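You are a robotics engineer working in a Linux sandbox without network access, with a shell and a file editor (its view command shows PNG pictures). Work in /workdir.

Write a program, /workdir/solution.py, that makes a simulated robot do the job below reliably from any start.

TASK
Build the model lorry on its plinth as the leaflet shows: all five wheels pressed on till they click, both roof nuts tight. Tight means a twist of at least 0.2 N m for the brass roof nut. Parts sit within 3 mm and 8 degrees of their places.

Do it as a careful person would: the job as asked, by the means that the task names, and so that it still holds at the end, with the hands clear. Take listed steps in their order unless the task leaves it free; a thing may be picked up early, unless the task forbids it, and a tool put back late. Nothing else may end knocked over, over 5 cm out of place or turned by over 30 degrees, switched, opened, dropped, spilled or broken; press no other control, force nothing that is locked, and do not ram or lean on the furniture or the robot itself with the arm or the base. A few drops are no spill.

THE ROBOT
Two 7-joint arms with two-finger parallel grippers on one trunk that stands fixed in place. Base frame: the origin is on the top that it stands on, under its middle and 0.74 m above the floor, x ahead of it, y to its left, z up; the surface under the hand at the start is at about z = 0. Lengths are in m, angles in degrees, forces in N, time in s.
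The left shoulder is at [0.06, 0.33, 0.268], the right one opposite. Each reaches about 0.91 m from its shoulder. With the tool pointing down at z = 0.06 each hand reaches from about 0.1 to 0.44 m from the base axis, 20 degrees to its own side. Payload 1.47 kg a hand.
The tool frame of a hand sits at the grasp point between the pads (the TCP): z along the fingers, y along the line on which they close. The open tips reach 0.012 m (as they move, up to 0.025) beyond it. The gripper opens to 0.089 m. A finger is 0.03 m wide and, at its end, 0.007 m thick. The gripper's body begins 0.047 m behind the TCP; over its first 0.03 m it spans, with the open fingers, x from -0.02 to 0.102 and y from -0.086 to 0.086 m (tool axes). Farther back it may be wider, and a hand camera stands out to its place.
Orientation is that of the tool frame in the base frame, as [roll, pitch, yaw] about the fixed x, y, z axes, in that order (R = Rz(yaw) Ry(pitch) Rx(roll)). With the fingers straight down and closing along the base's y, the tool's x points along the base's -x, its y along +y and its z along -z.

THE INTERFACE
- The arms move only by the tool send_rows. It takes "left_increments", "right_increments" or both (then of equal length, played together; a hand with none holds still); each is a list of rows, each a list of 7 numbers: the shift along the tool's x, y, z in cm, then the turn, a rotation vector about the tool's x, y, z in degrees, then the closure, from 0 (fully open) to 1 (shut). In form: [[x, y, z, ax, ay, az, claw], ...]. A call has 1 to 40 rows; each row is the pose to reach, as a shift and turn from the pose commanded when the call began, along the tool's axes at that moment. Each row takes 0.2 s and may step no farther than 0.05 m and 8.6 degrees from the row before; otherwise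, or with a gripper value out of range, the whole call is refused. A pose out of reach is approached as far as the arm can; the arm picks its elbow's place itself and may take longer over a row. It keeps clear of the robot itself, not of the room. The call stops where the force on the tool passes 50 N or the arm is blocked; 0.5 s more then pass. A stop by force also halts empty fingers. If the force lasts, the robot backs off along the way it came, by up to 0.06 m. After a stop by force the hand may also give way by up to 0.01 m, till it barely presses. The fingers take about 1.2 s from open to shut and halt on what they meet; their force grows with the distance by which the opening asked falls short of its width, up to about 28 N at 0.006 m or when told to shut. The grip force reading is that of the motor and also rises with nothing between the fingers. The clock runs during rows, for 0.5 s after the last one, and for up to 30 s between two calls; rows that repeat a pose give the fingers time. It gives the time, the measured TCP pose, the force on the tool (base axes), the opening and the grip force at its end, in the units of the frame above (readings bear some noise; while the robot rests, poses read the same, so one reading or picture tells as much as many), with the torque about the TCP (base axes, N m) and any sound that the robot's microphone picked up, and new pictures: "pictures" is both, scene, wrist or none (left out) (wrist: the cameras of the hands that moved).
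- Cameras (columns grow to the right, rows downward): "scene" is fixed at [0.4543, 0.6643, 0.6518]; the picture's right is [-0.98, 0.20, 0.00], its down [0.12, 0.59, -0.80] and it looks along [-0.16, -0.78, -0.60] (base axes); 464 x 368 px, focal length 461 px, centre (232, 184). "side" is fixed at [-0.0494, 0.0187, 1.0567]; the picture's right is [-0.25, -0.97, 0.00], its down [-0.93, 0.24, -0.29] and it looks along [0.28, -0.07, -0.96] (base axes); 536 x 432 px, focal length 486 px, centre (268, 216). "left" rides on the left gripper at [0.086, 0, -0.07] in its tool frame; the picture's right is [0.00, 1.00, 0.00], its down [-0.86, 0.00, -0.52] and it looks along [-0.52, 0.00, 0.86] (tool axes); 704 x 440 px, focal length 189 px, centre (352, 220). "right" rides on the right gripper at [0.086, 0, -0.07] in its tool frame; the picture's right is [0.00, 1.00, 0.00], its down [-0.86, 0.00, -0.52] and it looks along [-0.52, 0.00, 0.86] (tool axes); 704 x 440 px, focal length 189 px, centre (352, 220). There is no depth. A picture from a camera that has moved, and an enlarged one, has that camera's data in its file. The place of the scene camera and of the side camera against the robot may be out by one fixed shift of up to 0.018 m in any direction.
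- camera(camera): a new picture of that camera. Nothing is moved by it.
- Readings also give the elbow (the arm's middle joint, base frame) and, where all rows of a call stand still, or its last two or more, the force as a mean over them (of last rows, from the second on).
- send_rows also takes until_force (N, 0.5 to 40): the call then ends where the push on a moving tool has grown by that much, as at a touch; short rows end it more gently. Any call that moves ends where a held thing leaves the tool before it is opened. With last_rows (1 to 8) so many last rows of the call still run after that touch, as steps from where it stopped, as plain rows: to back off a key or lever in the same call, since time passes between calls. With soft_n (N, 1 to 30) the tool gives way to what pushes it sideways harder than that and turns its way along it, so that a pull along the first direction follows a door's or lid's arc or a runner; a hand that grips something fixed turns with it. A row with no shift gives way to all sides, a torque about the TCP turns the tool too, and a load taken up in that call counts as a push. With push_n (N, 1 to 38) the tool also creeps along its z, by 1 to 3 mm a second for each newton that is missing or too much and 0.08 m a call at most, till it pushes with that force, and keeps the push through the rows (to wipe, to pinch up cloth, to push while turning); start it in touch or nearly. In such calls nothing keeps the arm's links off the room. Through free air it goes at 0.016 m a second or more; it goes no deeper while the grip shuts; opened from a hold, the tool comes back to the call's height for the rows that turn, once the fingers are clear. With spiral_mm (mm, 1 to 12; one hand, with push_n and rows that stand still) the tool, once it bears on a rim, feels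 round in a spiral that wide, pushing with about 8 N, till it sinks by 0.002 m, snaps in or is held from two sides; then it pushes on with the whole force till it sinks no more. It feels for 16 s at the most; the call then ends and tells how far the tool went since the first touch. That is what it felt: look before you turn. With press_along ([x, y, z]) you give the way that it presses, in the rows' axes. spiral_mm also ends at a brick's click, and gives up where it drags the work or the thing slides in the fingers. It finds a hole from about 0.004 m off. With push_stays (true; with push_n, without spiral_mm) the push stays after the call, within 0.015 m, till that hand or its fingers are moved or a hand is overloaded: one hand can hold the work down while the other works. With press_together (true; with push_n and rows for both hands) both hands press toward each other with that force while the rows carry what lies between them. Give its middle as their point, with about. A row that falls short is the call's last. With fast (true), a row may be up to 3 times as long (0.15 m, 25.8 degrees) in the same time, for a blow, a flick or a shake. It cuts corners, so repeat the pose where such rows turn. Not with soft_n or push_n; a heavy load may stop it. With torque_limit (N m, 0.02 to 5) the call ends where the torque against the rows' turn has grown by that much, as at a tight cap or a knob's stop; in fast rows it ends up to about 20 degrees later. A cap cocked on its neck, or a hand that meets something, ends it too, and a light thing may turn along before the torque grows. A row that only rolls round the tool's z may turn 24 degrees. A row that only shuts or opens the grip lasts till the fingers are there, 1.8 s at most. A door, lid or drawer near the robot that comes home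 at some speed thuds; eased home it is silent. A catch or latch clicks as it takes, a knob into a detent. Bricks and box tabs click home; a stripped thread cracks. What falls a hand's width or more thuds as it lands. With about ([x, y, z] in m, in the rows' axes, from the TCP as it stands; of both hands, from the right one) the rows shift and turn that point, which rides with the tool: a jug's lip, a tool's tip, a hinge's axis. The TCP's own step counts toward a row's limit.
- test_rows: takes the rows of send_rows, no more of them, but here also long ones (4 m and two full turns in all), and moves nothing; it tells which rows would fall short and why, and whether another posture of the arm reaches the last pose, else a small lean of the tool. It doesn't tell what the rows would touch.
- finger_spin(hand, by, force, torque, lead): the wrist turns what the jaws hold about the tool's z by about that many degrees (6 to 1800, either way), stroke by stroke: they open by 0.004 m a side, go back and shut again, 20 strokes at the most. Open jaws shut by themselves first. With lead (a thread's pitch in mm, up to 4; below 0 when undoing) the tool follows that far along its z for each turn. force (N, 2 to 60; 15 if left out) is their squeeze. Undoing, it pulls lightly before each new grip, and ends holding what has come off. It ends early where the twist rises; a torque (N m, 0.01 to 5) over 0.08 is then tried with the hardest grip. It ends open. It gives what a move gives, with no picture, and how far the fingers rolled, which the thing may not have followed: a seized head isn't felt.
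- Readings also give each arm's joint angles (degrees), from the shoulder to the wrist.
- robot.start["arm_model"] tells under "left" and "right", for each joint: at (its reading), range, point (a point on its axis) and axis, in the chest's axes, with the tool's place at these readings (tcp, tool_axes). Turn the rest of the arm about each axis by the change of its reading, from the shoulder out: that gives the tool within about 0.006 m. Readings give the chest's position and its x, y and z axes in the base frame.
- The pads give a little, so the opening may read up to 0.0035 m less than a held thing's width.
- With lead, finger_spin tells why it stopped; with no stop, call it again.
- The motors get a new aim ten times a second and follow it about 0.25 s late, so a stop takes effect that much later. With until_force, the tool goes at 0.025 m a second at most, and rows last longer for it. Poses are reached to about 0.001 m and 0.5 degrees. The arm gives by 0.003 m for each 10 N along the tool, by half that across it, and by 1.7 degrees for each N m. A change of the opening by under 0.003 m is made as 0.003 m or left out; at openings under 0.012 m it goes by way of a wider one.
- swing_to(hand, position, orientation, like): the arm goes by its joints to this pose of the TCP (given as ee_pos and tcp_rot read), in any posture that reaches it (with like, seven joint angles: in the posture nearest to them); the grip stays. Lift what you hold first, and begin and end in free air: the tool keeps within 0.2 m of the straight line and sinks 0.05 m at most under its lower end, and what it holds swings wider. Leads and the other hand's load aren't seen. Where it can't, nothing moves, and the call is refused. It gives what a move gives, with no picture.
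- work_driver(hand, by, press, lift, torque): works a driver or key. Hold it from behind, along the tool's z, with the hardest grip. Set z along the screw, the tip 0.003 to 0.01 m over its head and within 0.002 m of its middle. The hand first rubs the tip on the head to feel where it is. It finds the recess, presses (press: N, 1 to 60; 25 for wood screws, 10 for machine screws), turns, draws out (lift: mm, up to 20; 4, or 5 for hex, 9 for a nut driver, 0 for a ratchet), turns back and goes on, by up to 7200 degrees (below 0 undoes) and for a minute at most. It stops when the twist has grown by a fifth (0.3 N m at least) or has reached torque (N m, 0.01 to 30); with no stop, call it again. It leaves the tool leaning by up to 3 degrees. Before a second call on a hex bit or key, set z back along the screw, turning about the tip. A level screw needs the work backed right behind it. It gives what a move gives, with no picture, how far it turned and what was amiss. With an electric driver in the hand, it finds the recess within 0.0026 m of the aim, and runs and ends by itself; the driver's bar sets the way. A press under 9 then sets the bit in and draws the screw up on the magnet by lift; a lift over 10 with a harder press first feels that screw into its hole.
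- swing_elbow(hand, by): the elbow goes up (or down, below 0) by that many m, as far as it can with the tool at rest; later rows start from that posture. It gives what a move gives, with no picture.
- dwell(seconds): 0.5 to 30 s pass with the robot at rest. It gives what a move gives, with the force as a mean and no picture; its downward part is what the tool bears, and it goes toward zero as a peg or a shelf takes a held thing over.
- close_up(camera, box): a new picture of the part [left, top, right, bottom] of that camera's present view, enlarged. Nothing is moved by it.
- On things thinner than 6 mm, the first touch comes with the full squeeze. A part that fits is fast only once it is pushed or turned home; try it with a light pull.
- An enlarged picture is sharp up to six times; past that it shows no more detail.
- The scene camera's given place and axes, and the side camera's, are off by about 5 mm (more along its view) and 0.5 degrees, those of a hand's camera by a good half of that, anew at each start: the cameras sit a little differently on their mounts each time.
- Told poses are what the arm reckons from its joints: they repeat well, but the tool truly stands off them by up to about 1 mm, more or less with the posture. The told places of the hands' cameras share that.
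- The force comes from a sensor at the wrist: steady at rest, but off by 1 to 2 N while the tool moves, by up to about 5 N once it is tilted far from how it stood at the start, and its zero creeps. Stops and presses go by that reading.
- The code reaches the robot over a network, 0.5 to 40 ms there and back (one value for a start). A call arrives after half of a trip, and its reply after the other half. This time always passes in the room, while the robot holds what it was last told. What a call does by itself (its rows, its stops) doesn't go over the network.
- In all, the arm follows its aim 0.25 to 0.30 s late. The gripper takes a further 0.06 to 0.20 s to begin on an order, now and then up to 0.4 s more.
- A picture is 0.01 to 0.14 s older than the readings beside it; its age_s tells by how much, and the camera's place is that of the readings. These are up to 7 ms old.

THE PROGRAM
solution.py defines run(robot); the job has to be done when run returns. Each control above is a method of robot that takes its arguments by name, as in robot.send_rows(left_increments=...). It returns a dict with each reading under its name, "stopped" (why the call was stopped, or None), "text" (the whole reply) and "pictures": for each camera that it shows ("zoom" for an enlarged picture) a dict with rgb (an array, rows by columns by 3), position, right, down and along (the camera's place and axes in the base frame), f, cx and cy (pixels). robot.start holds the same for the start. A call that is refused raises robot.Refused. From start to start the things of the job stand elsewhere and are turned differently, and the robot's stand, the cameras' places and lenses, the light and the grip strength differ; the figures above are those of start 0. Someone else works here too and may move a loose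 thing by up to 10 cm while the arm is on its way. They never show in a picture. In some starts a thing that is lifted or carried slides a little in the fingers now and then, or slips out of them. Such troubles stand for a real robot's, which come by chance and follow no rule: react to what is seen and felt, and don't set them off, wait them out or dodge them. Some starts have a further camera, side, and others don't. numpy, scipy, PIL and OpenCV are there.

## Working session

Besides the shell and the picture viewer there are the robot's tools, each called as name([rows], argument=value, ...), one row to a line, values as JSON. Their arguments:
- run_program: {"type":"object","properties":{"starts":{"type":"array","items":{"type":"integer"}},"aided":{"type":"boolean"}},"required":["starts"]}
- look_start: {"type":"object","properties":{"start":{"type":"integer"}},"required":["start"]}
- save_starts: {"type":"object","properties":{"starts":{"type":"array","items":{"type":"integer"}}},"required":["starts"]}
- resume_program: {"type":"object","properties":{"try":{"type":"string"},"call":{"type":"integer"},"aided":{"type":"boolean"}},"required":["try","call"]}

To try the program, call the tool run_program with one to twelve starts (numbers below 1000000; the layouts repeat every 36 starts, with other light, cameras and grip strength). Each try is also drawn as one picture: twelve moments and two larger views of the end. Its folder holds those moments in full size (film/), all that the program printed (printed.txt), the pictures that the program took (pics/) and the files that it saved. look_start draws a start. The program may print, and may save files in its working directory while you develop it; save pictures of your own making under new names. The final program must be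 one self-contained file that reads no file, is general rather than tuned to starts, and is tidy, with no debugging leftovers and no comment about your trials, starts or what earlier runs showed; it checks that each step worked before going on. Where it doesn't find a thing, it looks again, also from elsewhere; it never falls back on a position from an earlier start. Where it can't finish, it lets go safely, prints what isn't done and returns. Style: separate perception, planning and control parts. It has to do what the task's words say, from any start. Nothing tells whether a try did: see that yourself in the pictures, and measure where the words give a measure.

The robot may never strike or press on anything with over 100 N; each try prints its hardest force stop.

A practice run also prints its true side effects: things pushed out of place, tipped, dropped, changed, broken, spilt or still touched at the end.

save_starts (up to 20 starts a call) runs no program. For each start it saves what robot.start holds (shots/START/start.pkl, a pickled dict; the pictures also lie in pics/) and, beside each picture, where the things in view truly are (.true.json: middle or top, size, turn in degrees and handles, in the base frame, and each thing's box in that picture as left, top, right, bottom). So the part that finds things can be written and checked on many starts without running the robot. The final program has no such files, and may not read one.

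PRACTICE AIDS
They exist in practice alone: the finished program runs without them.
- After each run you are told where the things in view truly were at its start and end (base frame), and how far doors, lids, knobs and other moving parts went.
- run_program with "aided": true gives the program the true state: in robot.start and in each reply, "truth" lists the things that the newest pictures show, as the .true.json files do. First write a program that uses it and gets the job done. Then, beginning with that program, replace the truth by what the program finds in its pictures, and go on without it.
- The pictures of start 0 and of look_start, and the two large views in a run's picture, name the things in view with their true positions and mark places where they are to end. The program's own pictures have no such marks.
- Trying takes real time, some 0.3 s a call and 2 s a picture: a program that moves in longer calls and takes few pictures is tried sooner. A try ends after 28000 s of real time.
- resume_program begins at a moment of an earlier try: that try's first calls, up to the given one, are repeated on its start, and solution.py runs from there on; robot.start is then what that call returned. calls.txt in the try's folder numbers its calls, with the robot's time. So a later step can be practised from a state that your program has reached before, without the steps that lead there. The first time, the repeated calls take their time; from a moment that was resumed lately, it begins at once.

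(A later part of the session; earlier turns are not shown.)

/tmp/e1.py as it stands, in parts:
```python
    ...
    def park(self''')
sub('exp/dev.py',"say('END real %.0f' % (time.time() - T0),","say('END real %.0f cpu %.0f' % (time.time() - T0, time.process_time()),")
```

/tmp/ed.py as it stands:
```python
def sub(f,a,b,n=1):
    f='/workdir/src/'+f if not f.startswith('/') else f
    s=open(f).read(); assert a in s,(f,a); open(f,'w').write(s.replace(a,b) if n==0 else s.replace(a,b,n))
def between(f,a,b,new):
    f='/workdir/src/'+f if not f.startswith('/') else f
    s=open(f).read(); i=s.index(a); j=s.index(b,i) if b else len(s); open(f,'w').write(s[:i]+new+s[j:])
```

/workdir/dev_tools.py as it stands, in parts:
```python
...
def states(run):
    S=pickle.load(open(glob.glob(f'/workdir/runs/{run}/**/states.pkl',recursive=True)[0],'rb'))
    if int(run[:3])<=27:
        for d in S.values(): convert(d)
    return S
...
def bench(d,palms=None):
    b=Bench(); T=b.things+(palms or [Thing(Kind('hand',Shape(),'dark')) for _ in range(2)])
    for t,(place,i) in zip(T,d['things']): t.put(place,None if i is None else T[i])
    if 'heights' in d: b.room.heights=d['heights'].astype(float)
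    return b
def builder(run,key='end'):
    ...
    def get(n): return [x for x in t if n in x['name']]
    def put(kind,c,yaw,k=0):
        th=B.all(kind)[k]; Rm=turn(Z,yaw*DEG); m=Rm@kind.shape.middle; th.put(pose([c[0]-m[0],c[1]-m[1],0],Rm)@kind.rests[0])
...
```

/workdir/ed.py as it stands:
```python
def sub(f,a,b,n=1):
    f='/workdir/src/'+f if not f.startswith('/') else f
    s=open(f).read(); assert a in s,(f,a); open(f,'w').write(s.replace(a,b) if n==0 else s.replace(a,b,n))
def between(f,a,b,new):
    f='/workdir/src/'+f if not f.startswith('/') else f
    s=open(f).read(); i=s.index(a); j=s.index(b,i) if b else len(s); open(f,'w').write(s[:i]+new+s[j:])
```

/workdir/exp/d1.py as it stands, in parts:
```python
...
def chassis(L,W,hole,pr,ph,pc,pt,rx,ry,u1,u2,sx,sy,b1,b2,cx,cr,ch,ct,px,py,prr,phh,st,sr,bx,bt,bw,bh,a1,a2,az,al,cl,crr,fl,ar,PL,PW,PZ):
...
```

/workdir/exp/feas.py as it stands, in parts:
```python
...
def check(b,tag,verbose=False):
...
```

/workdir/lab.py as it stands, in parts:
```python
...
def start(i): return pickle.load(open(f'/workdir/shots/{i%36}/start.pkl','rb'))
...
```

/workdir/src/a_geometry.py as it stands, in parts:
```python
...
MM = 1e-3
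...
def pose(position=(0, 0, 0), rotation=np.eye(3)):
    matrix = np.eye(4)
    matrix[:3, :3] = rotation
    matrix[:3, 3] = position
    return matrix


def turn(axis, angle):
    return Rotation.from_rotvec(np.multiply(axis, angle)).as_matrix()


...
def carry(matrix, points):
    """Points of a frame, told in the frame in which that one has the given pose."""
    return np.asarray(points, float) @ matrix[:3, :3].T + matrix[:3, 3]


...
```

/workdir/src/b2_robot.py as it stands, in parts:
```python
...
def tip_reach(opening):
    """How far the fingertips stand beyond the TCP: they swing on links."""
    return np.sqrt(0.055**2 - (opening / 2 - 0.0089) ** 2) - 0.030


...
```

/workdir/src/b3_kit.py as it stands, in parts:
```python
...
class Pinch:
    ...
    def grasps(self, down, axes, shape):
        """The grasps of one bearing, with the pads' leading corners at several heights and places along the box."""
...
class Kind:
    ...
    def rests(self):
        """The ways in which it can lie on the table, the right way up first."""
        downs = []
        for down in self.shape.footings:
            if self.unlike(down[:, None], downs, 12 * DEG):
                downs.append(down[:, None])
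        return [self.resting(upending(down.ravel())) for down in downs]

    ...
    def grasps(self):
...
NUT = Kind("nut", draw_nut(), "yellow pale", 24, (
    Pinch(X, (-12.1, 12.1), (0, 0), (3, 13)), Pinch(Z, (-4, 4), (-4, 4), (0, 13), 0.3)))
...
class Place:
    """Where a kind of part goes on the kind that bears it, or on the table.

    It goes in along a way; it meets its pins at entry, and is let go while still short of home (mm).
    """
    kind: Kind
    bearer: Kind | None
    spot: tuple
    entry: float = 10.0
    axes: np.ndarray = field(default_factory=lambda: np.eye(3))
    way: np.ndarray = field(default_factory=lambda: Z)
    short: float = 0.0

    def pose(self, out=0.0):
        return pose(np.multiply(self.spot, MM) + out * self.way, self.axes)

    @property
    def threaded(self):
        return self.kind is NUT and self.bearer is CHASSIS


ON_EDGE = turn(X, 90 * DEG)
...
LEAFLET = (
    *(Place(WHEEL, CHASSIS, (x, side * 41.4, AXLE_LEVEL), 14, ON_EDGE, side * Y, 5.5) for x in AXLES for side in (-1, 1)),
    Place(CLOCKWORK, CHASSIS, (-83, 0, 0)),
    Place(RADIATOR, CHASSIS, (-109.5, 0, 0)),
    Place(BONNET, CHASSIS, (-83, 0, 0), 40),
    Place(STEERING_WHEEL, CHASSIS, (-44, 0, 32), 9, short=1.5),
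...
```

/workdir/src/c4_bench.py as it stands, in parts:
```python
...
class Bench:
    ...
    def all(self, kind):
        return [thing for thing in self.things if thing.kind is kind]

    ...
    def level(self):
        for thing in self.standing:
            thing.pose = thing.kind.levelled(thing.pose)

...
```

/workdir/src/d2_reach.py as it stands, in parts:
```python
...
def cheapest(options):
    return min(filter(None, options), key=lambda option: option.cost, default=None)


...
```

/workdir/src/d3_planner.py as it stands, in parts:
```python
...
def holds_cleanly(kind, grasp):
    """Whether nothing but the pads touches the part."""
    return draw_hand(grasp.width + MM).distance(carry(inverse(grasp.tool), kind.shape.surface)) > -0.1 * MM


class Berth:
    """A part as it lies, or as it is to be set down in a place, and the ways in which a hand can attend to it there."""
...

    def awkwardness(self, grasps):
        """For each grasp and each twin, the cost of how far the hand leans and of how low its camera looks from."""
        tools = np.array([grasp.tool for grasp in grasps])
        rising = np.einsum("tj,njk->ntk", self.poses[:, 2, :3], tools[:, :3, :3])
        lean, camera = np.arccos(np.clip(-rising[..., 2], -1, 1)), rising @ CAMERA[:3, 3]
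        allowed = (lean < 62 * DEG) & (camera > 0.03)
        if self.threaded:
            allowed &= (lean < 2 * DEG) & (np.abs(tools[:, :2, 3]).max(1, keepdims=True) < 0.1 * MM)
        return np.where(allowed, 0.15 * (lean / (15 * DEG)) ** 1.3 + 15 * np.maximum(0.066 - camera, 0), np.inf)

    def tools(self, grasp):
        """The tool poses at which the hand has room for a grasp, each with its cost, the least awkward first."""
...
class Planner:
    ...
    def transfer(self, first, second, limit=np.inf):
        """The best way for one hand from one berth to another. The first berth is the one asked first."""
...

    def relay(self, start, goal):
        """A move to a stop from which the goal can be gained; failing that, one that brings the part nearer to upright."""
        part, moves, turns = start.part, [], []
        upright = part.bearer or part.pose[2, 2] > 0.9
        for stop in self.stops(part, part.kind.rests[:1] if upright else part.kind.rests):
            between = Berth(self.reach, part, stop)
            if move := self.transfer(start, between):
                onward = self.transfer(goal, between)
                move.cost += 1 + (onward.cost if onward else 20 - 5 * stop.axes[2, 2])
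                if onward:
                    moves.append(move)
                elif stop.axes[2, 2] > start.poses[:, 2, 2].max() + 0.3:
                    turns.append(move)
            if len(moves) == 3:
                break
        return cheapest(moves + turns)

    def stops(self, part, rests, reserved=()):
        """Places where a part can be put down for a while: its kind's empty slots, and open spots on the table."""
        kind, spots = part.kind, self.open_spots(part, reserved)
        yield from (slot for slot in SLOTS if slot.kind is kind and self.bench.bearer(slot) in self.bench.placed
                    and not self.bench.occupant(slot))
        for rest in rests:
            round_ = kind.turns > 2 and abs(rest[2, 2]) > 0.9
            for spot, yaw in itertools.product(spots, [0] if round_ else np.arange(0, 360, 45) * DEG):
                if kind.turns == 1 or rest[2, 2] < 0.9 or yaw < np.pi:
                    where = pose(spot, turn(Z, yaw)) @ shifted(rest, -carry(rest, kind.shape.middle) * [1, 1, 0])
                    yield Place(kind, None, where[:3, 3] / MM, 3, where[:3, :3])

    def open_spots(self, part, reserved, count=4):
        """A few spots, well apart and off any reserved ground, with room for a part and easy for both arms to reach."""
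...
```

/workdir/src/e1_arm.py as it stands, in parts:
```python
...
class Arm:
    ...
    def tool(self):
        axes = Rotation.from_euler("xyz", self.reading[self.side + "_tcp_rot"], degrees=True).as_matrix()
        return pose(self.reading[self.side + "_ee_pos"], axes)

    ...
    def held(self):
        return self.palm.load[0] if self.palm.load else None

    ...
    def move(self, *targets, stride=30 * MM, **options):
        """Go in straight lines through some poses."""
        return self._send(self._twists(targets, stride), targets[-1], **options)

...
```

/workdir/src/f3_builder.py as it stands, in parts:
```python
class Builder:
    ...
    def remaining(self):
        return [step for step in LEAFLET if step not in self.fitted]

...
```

```bash
cd /workdir && sed -i "s#'src/#'#g; s#'exp/dev.py'#'/workdir/exp/dev.py'#" /tmp/e1.py && python /tmp/e1.py && ./mk.sh && export OMP_NUM_THREADS=1 && cat > exp/t.py <<'E'
from lab import *
import dev_tools as D
from exp.feas import check
for run in ('034_start22','034_start5'):
    b=D.builder(run,'end'); S=b.remaining[0]
    for s in b.remaining[1:]: b.fitted[s]=None
    b.site=b.bench.chassis.pose
    check(b,run,True)
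E
timeout 500 python -m exp.t
```

```text
   wheel r60 w 43.3 tip [ 0. -8. 14.] flaw 0.66 cost 5.59 6.5s
   wheel r w 43.3 tip [ 0. -8. -8.] flaw 0.22 cost 0.96 0.2s
034_start22 r60>slot(5.6) r 7s
034_start5 [bolder] [bolder] [bolder] [bolder] [NO nut] 8s
```

```bash
cd /workdir && export OMP_NUM_THREADS=1 && cat > exp/t.py <<'E'
from lab import *
import dev_tools as D
from exp.why import *
b=D.builder('034_start5','end'); b.bench.level()
part=[p for p in b.bench.all(NUT) if p not in b.fitted.values()][0]
print(part.pose.round(3))
stops=list(b.planner.stops(part,NUT.rests)); print(len(stops),[s.axes[2].round(1) for s in stops][3:6])
st=stops[5]
A,B=Berth(b.reach,part),Berth(b.reach,part,st)
ga=A.awkwardness(NUT.grasps).min(1); gb=B.awkwardness(NUT.grasps).min(1)
ok=np.flatnonzero(np.isfinite(ga+gb)); print(len(NUT.grasps),len(ok))
for i in ok[:400:6]:
    g=NUT.grasps[i]; ta,tb=list(A.tools(g)),list(B.tools(g))
    print(g.tool[:3,2].round(2),g.tool[:3,0].round(2),(carry(g.tool,tip_reach(g.width)*Z)/MM).round(),'flaw %.2f'%g.flaw,'%.1f %.1f'%(ga[i],gb[i]),len(ta),len(tb),holds_cleanly(NUT,g))
E
timeout 500 python -m exp.t | head -60
```

```text
[[-0.966 -0.259  0.     0.459]
 [-0.259  0.966  0.    -0.591]
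 [-0.     0.    -1.     0.013]
 [ 0.     0.     0.     1.   ]]
40 [array([0., 0., 1.]), array([1., 0., 0.]), array([1., 0., 0.])]
492 44
[ 0.   -0.5   0.87] [-0.    0.87  0.5 ] [ 0.  5. 28.] flaw 0.53 1.1 0.9 0 1 True
[ 0.   -0.71  0.71] [-0.    0.71  0.71] [ 0.  3. 29.] flaw 0.75 1.8 0.6 0 1 True
[ 0.   -0.71  0.71] [ 0.   -0.71 -0.71] [ 0.  3. 29.] flaw 0.75 0.6 1.8 0 0 True
[ 0.   -0.87  0.5 ] [ 0.   -0.5  -0.87] [ 0. -1. 23.] flaw 0.40 0.9 1.1 0 1 True
[0.   0.87 0.5 ] [ 0.    0.5  -0.87] [ 0. 18. -2.] flaw 0.73 0.9 1.1 20 0 True
[0.   0.71 0.71] [ 0.    0.71 -0.71] [ 0. 11.  1.] flaw 0.34 0.6 1.8 21 0 True
[0.   0.71 0.71] [ 0.   -0.71  0.71] [ 0. 11. -2.] flaw 0.54 1.8 0.6 0 0 True
[0.   0.5  0.87] [ 0.   -0.87  0.5 ] [ 0. 10.  1.] flaw 0.56 1.1 0.9 22 0 True
```

```bash
cd /workdir && export OMP_NUM_THREADS=1 && cat > /tmp/e2.py <<'E'
import sys; sys.path.insert(0,'/workdir')
from ed import *
between('d3_planner.py','    def relay(self','    def stops(self','''    def relay(self, start, goal):
        """A move to a stop from which the goal can be gained; failing that, one that brings the part nearer to upright.

        Where the table is in the way of the fingers, a part that has to be turned is let fall the last bit.
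        """
        part, moves, turns = start.part, [], []
        upright = part.bearer in self.bench.standing or start.uprightness > 0.9
        for fall, stop in itertools.product([0] if upright else [0, 11], self.stops(part, part.kind.rests[:1 if upright else None])):
            if len(moves) == 3 or fall and (moves or turns) and not (moves + turns)[0].place.short:
                break
            between = Berth(self.reach, part, replace(stop, short=fall))
            if move := self.transfer(start, between):
                onward = self.transfer(goal, Berth(self.reach, part, stop) if fall else between)
                move.cost += 1 + (onward.cost if onward else 20 - 5 * between.uprightness)
                if onward:
                    moves.append(move)
                elif between.uprightness > start.uprightness + 0.3:
                    turns.append(move)
        return cheapest(moves + turns)

''')
sub('d3_planner.py','''    def awkwardness(self''','''    @property
    def uprightness(self):
        return self.poses[:, 2, 2].max()

    def awkwardness(self''')
E
python /tmp/e2.py; head -20 src/a_geometry.py
cat > exp/rests.py <<'E'
"""rests.py run [steps]: plans for each kind lying in each rest on an open spot"""
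from lab import *
import dev_tools as D
from exp.feas import check
run=sys.argv[1]; S=D.states(run); keys={len(d['fitted']):k for k,d in S.items() if k!='end'}
rng=np.random.default_rng(int(os.environ.get('SEED',0)))
for n in map(int,sys.argv[2:]):
    step=LEAFLET[n]
    for i,rest in enumerate(step.kind.rests):
        b=D.builder(run,keys[n]); B=b.bench; B.level()
        if arm:=next((a for a in b.arms if a.held),None): arm.held.put(pose([.4,0,0]))
        parts=[p for p in B.all(step.kind) if p not in b.fitted.values()]; part=parts[0]
        for p in parts[1:]: p.put(None)
        spot=b.planner.open_spots(part,())[1]
        part.put(pose(spot,turn(Z,rng.uniform(0,6.28)))@rest)
        for s in b.remaining[1:]: b.fitted[s]=None
        b.site=B.chassis.pose
        check(b,'%s rest %s'%(step.kind.name,rest[2,:3].round(1)))
E

```

```text
"""Builds the model lorry shown on the leaflet with a two-armed robot.

The file is laid out as: geometry, the kit, perception, planning, control and the job itself.
Lengths are in metres and angles in radians, except in the kit's drawings, which are in millimetres.
"""
import heapq
import itertools
from collections import Counter
from contextlib import contextmanager
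from dataclasses import dataclass, field
from functools import cached_property, lru_cache

import cv2
import numpy as np
from scipy import ndimage
from scipy.spatial import ConvexHull
from scipy.spatial.transform import Rotation

# ======================================================================================
# Geometry
```

```bash
cd /workdir && wc -l src/*.py
```

```text
   300 src/a_geometry.py
   139 src/b1_shapes.py
    53 src/b2_robot.py
   260 src/b3_kit.py
   243 src/c1_edges.py
    57 src/c2_search.py
    62 src/c3_room.py
   187 src/c4_bench.py
    98 src/d1_kinematics.py
   199 src/d2_reach.py
   344 src/d3_planner.py
   222 src/e1_arm.py
   112 src/f1_scout.py
   249 src/f2_fitter.py
   137 src/f3_builder.py
  2662 total
```

```bash
cd /workdir && cat src/a_geometry.py | head -80 && cat mk.sh && cat exp/j0.py && cat exp/dev.py
```

```text
"""Builds the model lorry shown on the leaflet with a two-armed robot.

The file is laid out as: geometry, the kit, perception, planning, control and the job itself.
Lengths are in metres and angles in radians, except in the kit's drawings, which are in millimetres.
"""
import heapq
import itertools
from collections import Counter
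from contextlib import contextmanager
from dataclasses import dataclass, field
from functools import cached_property, lru_cache

import cv2
import numpy as np
from scipy import ndimage
from scipy.spatial import ConvexHull
from scipy.spatial.transform import Rotation

# ======================================================================================
# Geometry
# ======================================================================================

MM = 1e-3
DEG = np.pi / 180
X, Y, Z = np.eye(3)


def pose(position=(0, 0, 0), rotation=np.eye(3)):
    matrix = np.eye(4)
    matrix[:3, :3] = rotation
    matrix[:3, 3] = position
    return matrix


def turn(axis, angle):
    return Rotation.from_rotvec(np.multiply(axis, angle)).as_matrix()


def upending(down):
    """The least rotation that makes a direction point down."""
    return Rotation.align_vectors([-Z], [down])[0].as_matrix()


def straighten(matrix):
    """The rotation nearest to a matrix of rounded figures."""
    left, _, right = np.linalg.svd(matrix)
    return left @ right


def from_twist(twist):
    """The pose for a shift and a rotation vector."""
    return pose(twist[:3], Rotation.from_rotvec(twist[3:]).as_matrix())


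def to_twist(matrix):
    return np.r_[matrix[:3, 3], Rotation.from_matrix(matrix[:3, :3]).as_rotvec()]


def inverse(matrix):
    return pose(-matrix[:3, :3].T @ matrix[:3, 3], matrix[:3, :3].T)


def carry(matrix, points):
    """Points of a frame, told in the frame in which that one has the given pose."""
    return np.asarray(points, float) @ matrix[:3, :3].T + matrix[:3, 3]


def shifted(matrix, offset):
    return pose(matrix[:3, 3] + offset, matrix[:3, :3])


def raised(matrix, level):
    """A pose lifted to a level, unless it is higher."""
    return shifted(matrix, max(level - matrix[2, 3], 0) * Z)


def unit(vectors):
    return vectors / np.maximum(np.linalg.norm(vectors, axis=-1, keepdims=True), 1e-12)


#!/bin/bash
# build: src/*.py in order; with an argument, that experiment file is appended (it may redefine run)
cd /workdir; (cat src/*.py; [ -n "$1" ] && cat exp/dev.py $@) > solution.py; python -c "import solution"



import pickle, time, os, glob
np.set_printoptions(precision=2, suppress=True, linewidth=170)
VIEWS, STATES, LOG, CALLS = [], {}, open('log.txt', 'w'), [0]
RESUME = None
def say(*a):
    print(CALLS[0], *a, file=LOG, flush=True)
_view0 = Arm._view
def _logged(self, picture):
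    v = _view0(self, picture)
    with open('views.pkl', 'ab') as f:
        pickle.dump(dict(clock=self.reading['clock'], side=self.side, tool=self.tool, opening=self.opening, mount=self.mount, call=CALLS[0],
                      f=v.focal, centre=v.centre, sum=int(picture['rgb'][::7, ::7].sum()), posture=self.posture, state=snapshot(B[0], False) if B else None), f)
    return v
Arm._view = _logged
B = []
def snapshot(b, full=True):
    T = b.bench.things + [a.palm for a in sorted(b.arms, key=lambda a: a.side)]
    ix = lambda t: T.index(t) if t else None
    d = dict(things=[(t.mounting, ix(t.bearer)) for t in T], fitted={LEAFLET.index(s): T.index(t) for s, t in b.fitted.items()})
    if full:
        d.update(heights=b.bench.room.heights.astype(np.float16), first=b.arms[0].side, site=b.site, lore=[(t.last_seen, [(m, ix(x)) for m, x in t.haunts]) for t in T],
                 arms={a.side: dict(reading={k: v for k, v in a.reading.items() if k not in ('pictures', 'truth')}, aim=a.aim, claw=a.claw, mount=a.mount, calibrated=a.calibrated) for a in b.arms},
                 more={a.side: (a.stand and (a.stand.tool, a.stand.hover, a.stand.gate, a.stand.above, a.stand.cost, a.stand.sweep), a.grasp and (a.grasp.tool, a.grasp.width, a.grasp.flaw)) for a in b.arms})
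    return d
def restore(b, d):
    T = b.bench.things + [a.palm for a in sorted(b.arms, key=lambda a: a.side)]
    for t, (m, i) in zip(T, d['things']): t.put(m, None if i is None else T[i])
    b.fitted.update({LEAFLET[s]: T[t] for s, t in d['fitted'].items()})
    if 'heights' in d:
        b.bench.room.heights = d['heights'].astype(float); b.bench.room.settle(); b.site = d.get('site')
        for a in b.arms: a.__dict__.update(d['arms'][a.side])
        for t, (seen, haunts) in zip(T, d.get('lore', [])): t.last_seen, t.haunts = seen, [(m, None if i is None else T[i]) for m, i in haunts]
        for a in b.arms if 'more' in d else []:
            s, g = d['more'][a.side]; a.stand, a.grasp = s and Stand(a, *s), g and Grasp(*g)
        b.arms.sort(key=lambda a: a.side != d['first'])
def keep(b, key=None):
    STATES[key or CALLS[0]] = snapshot(b); pickle.dump(STATES, open('states.pkl', 'wb'))
def tw(t): return np.r_[t[:3] / MM, t[3:] / DEG].round(1)
TRUTH = [None]
def versus(kind, where):
    m = carry(where, kind.shape.middle); T = TRUTH[0] or []
    T = T['things'] if isinstance(T, dict) else T
    t = min(T, key=lambda t: np.linalg.norm(t['centre'] - m), default=None)
    return 'err %s' % ((m - t['centre']) / MM).round(1) if t and np.linalg.norm(t['centre'] - m) < .012 else ''
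def told(s): return '%s lean %.0f %s cost %.2f ret %.2f sweep %.0f' % (s.arm.side, np.arccos(min(1, -s.tool[2, 2])) / DEG, (s.above / DEG).round().astype(int), s.cost, np.hypot(*(s.gate - s.tool)[:2, 3]), s.sweep / DEG)
def mis(bench, place, part): return 'out %.1f aside %.1f turn %.1f' % tuple(np.array(bench.misfit(place, part)) / [MM, MM, DEG])
def trace(tag, *a):
    if tag == 'measure': say('    measure', a[0].kind.name, 's %.2f m %.3f c %.2f' % (a[1].support, a[2], a[3]), tw(np.r_[a[1].pose[:3, 3] - a[0].pose[:3, 3], to_twist(a[1].pose @ inverse(a[0].pose))[3:]]), versus(a[0].kind, a[1].pose))
    elif tag == 'identify':
        r = sorted(((round(float(f.support), 2), t.kind.name, (f.pose[:3, 3] / MM).round(), f.pose[2, :3].round(1)) for t, f in a[0].items()), key=lambda x: -x[0])[:2]
        if r and r[0][0] > .2: say('  identify', *r[0], '|', *r[1][:2] if len(r) > 1 else '')
    elif tag == 'mount': say('mount', tw(to_twist(inverse(CAMERA) @ a[0].pose)), round(a[0].support, 2))
    elif tag == 'plan':
        m = a[0]; say('  plan', m.part.kind.name, (m.part.middle / MM).round(), 'to', m.place.bearer.name if m.place.bearer else 'TABLE %s' % np.round(m.place.spot), 'w %.1f' % (m.grasp.width / MM), 'tip', (carry(m.grasp.tool, tip_reach(m.grasp.width) * Z) / MM).round(), 'total %.2f' % m.cost, told(m.stand))
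    elif tag == 'put': say('  put', told(a[0]))
    elif tag == 'grip': say('    grip %.1f (%.1f)' % (a[0].opening / MM, a[1] / MM), a[0].reading[a[0].side + '_gripper_force'])
    elif tag == 'out': say('   ', mis(B[0].bench, a[1], a[0].held), 'F', a[0].force, 'touch' if a[0].reading['stopped'] else '')
    elif tag == 'released': say('  released', mis(*a))
    elif tag == 'squeezed': say('  squeezed %.1f' % (a[0].opening / MM), a[1], a[0].force)
    elif tag == 'pressed': say('  pressed', a[1], '%.1f' % a[2])
    elif tag == 'stroke': say('  stroke %.0f z %.1f w %.1f' % (a[1], a[0].tool[2, 3] / MM, a[0].opening / MM), a[0].force, a[0].reading[a[0].side + '_ft_torque'], (a[0].posture / DEG).round())
    elif tag == 'step':
        say('STEP', LEAFLET.index(a[1]), a[1].kind.name, 'clock', a[0].arms[0].reading['clock'], 'real %.0f' % (time.time() - T0)); keep(a[0])
    elif tag == 'setback': say('SETBACK', a[1]); keep(a[0])
    else: say(' ', tag, *a)
T0 = time.time()
class Counted:
    def __init__(self, robot, start): self._r = robot; self.start = start; self.Refused = robot.Refused
    def __getattr__(self, name):
        def call(**k):
            try: r = getattr(self._r, name)(**k)
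            except self.Refused as e:
                say('   REFUSED', name, np.round(k.get('like', 0)), str(e)[:300]); raise
            CALLS[0] += 1
            if r.get('truth'): TRUTH[0] = r['truth']
            if name == 'test_rows' and 'short by' in r['text']: say('   ?', r['text'][:260])
            if r.get('heard') or (r.get('stopped') and ('until_force' not in k or 'asked' not in r['stopped'])): say('   !', name, str(r.get('stopped'))[:110], r.get('heard'))
            return r
        return call
def run(robot):
    import traceback
    start = robot.start
    if RESUME:
        folder, call = RESUME; CALLS[0] = call
        start = pickle.load(open(glob.glob(f'/workdir/runs/{folder}/**/first.pkl', recursive=True)[0], 'rb'))
    pickle.dump(start, open('first.pkl', 'wb'))
    b = Builder(Counted(robot, start)); B.append(b)
    if RESUME: restore(b, pickle.load(open(glob.glob(f'/workdir/runs/{folder}/**/states.pkl', recursive=True)[0], 'rb'))[call])
    try: (main if 'main' in globals() else Builder.build)(b)
    except Exception:
        say(traceback.format_exc()); print(traceback.format_exc()[-300:])
    keep(b, 'end')
    say('END real %.0f cpu %.0f' % (time.time() - T0, time.process_time()), 'fitted', len(b.fitted))
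```

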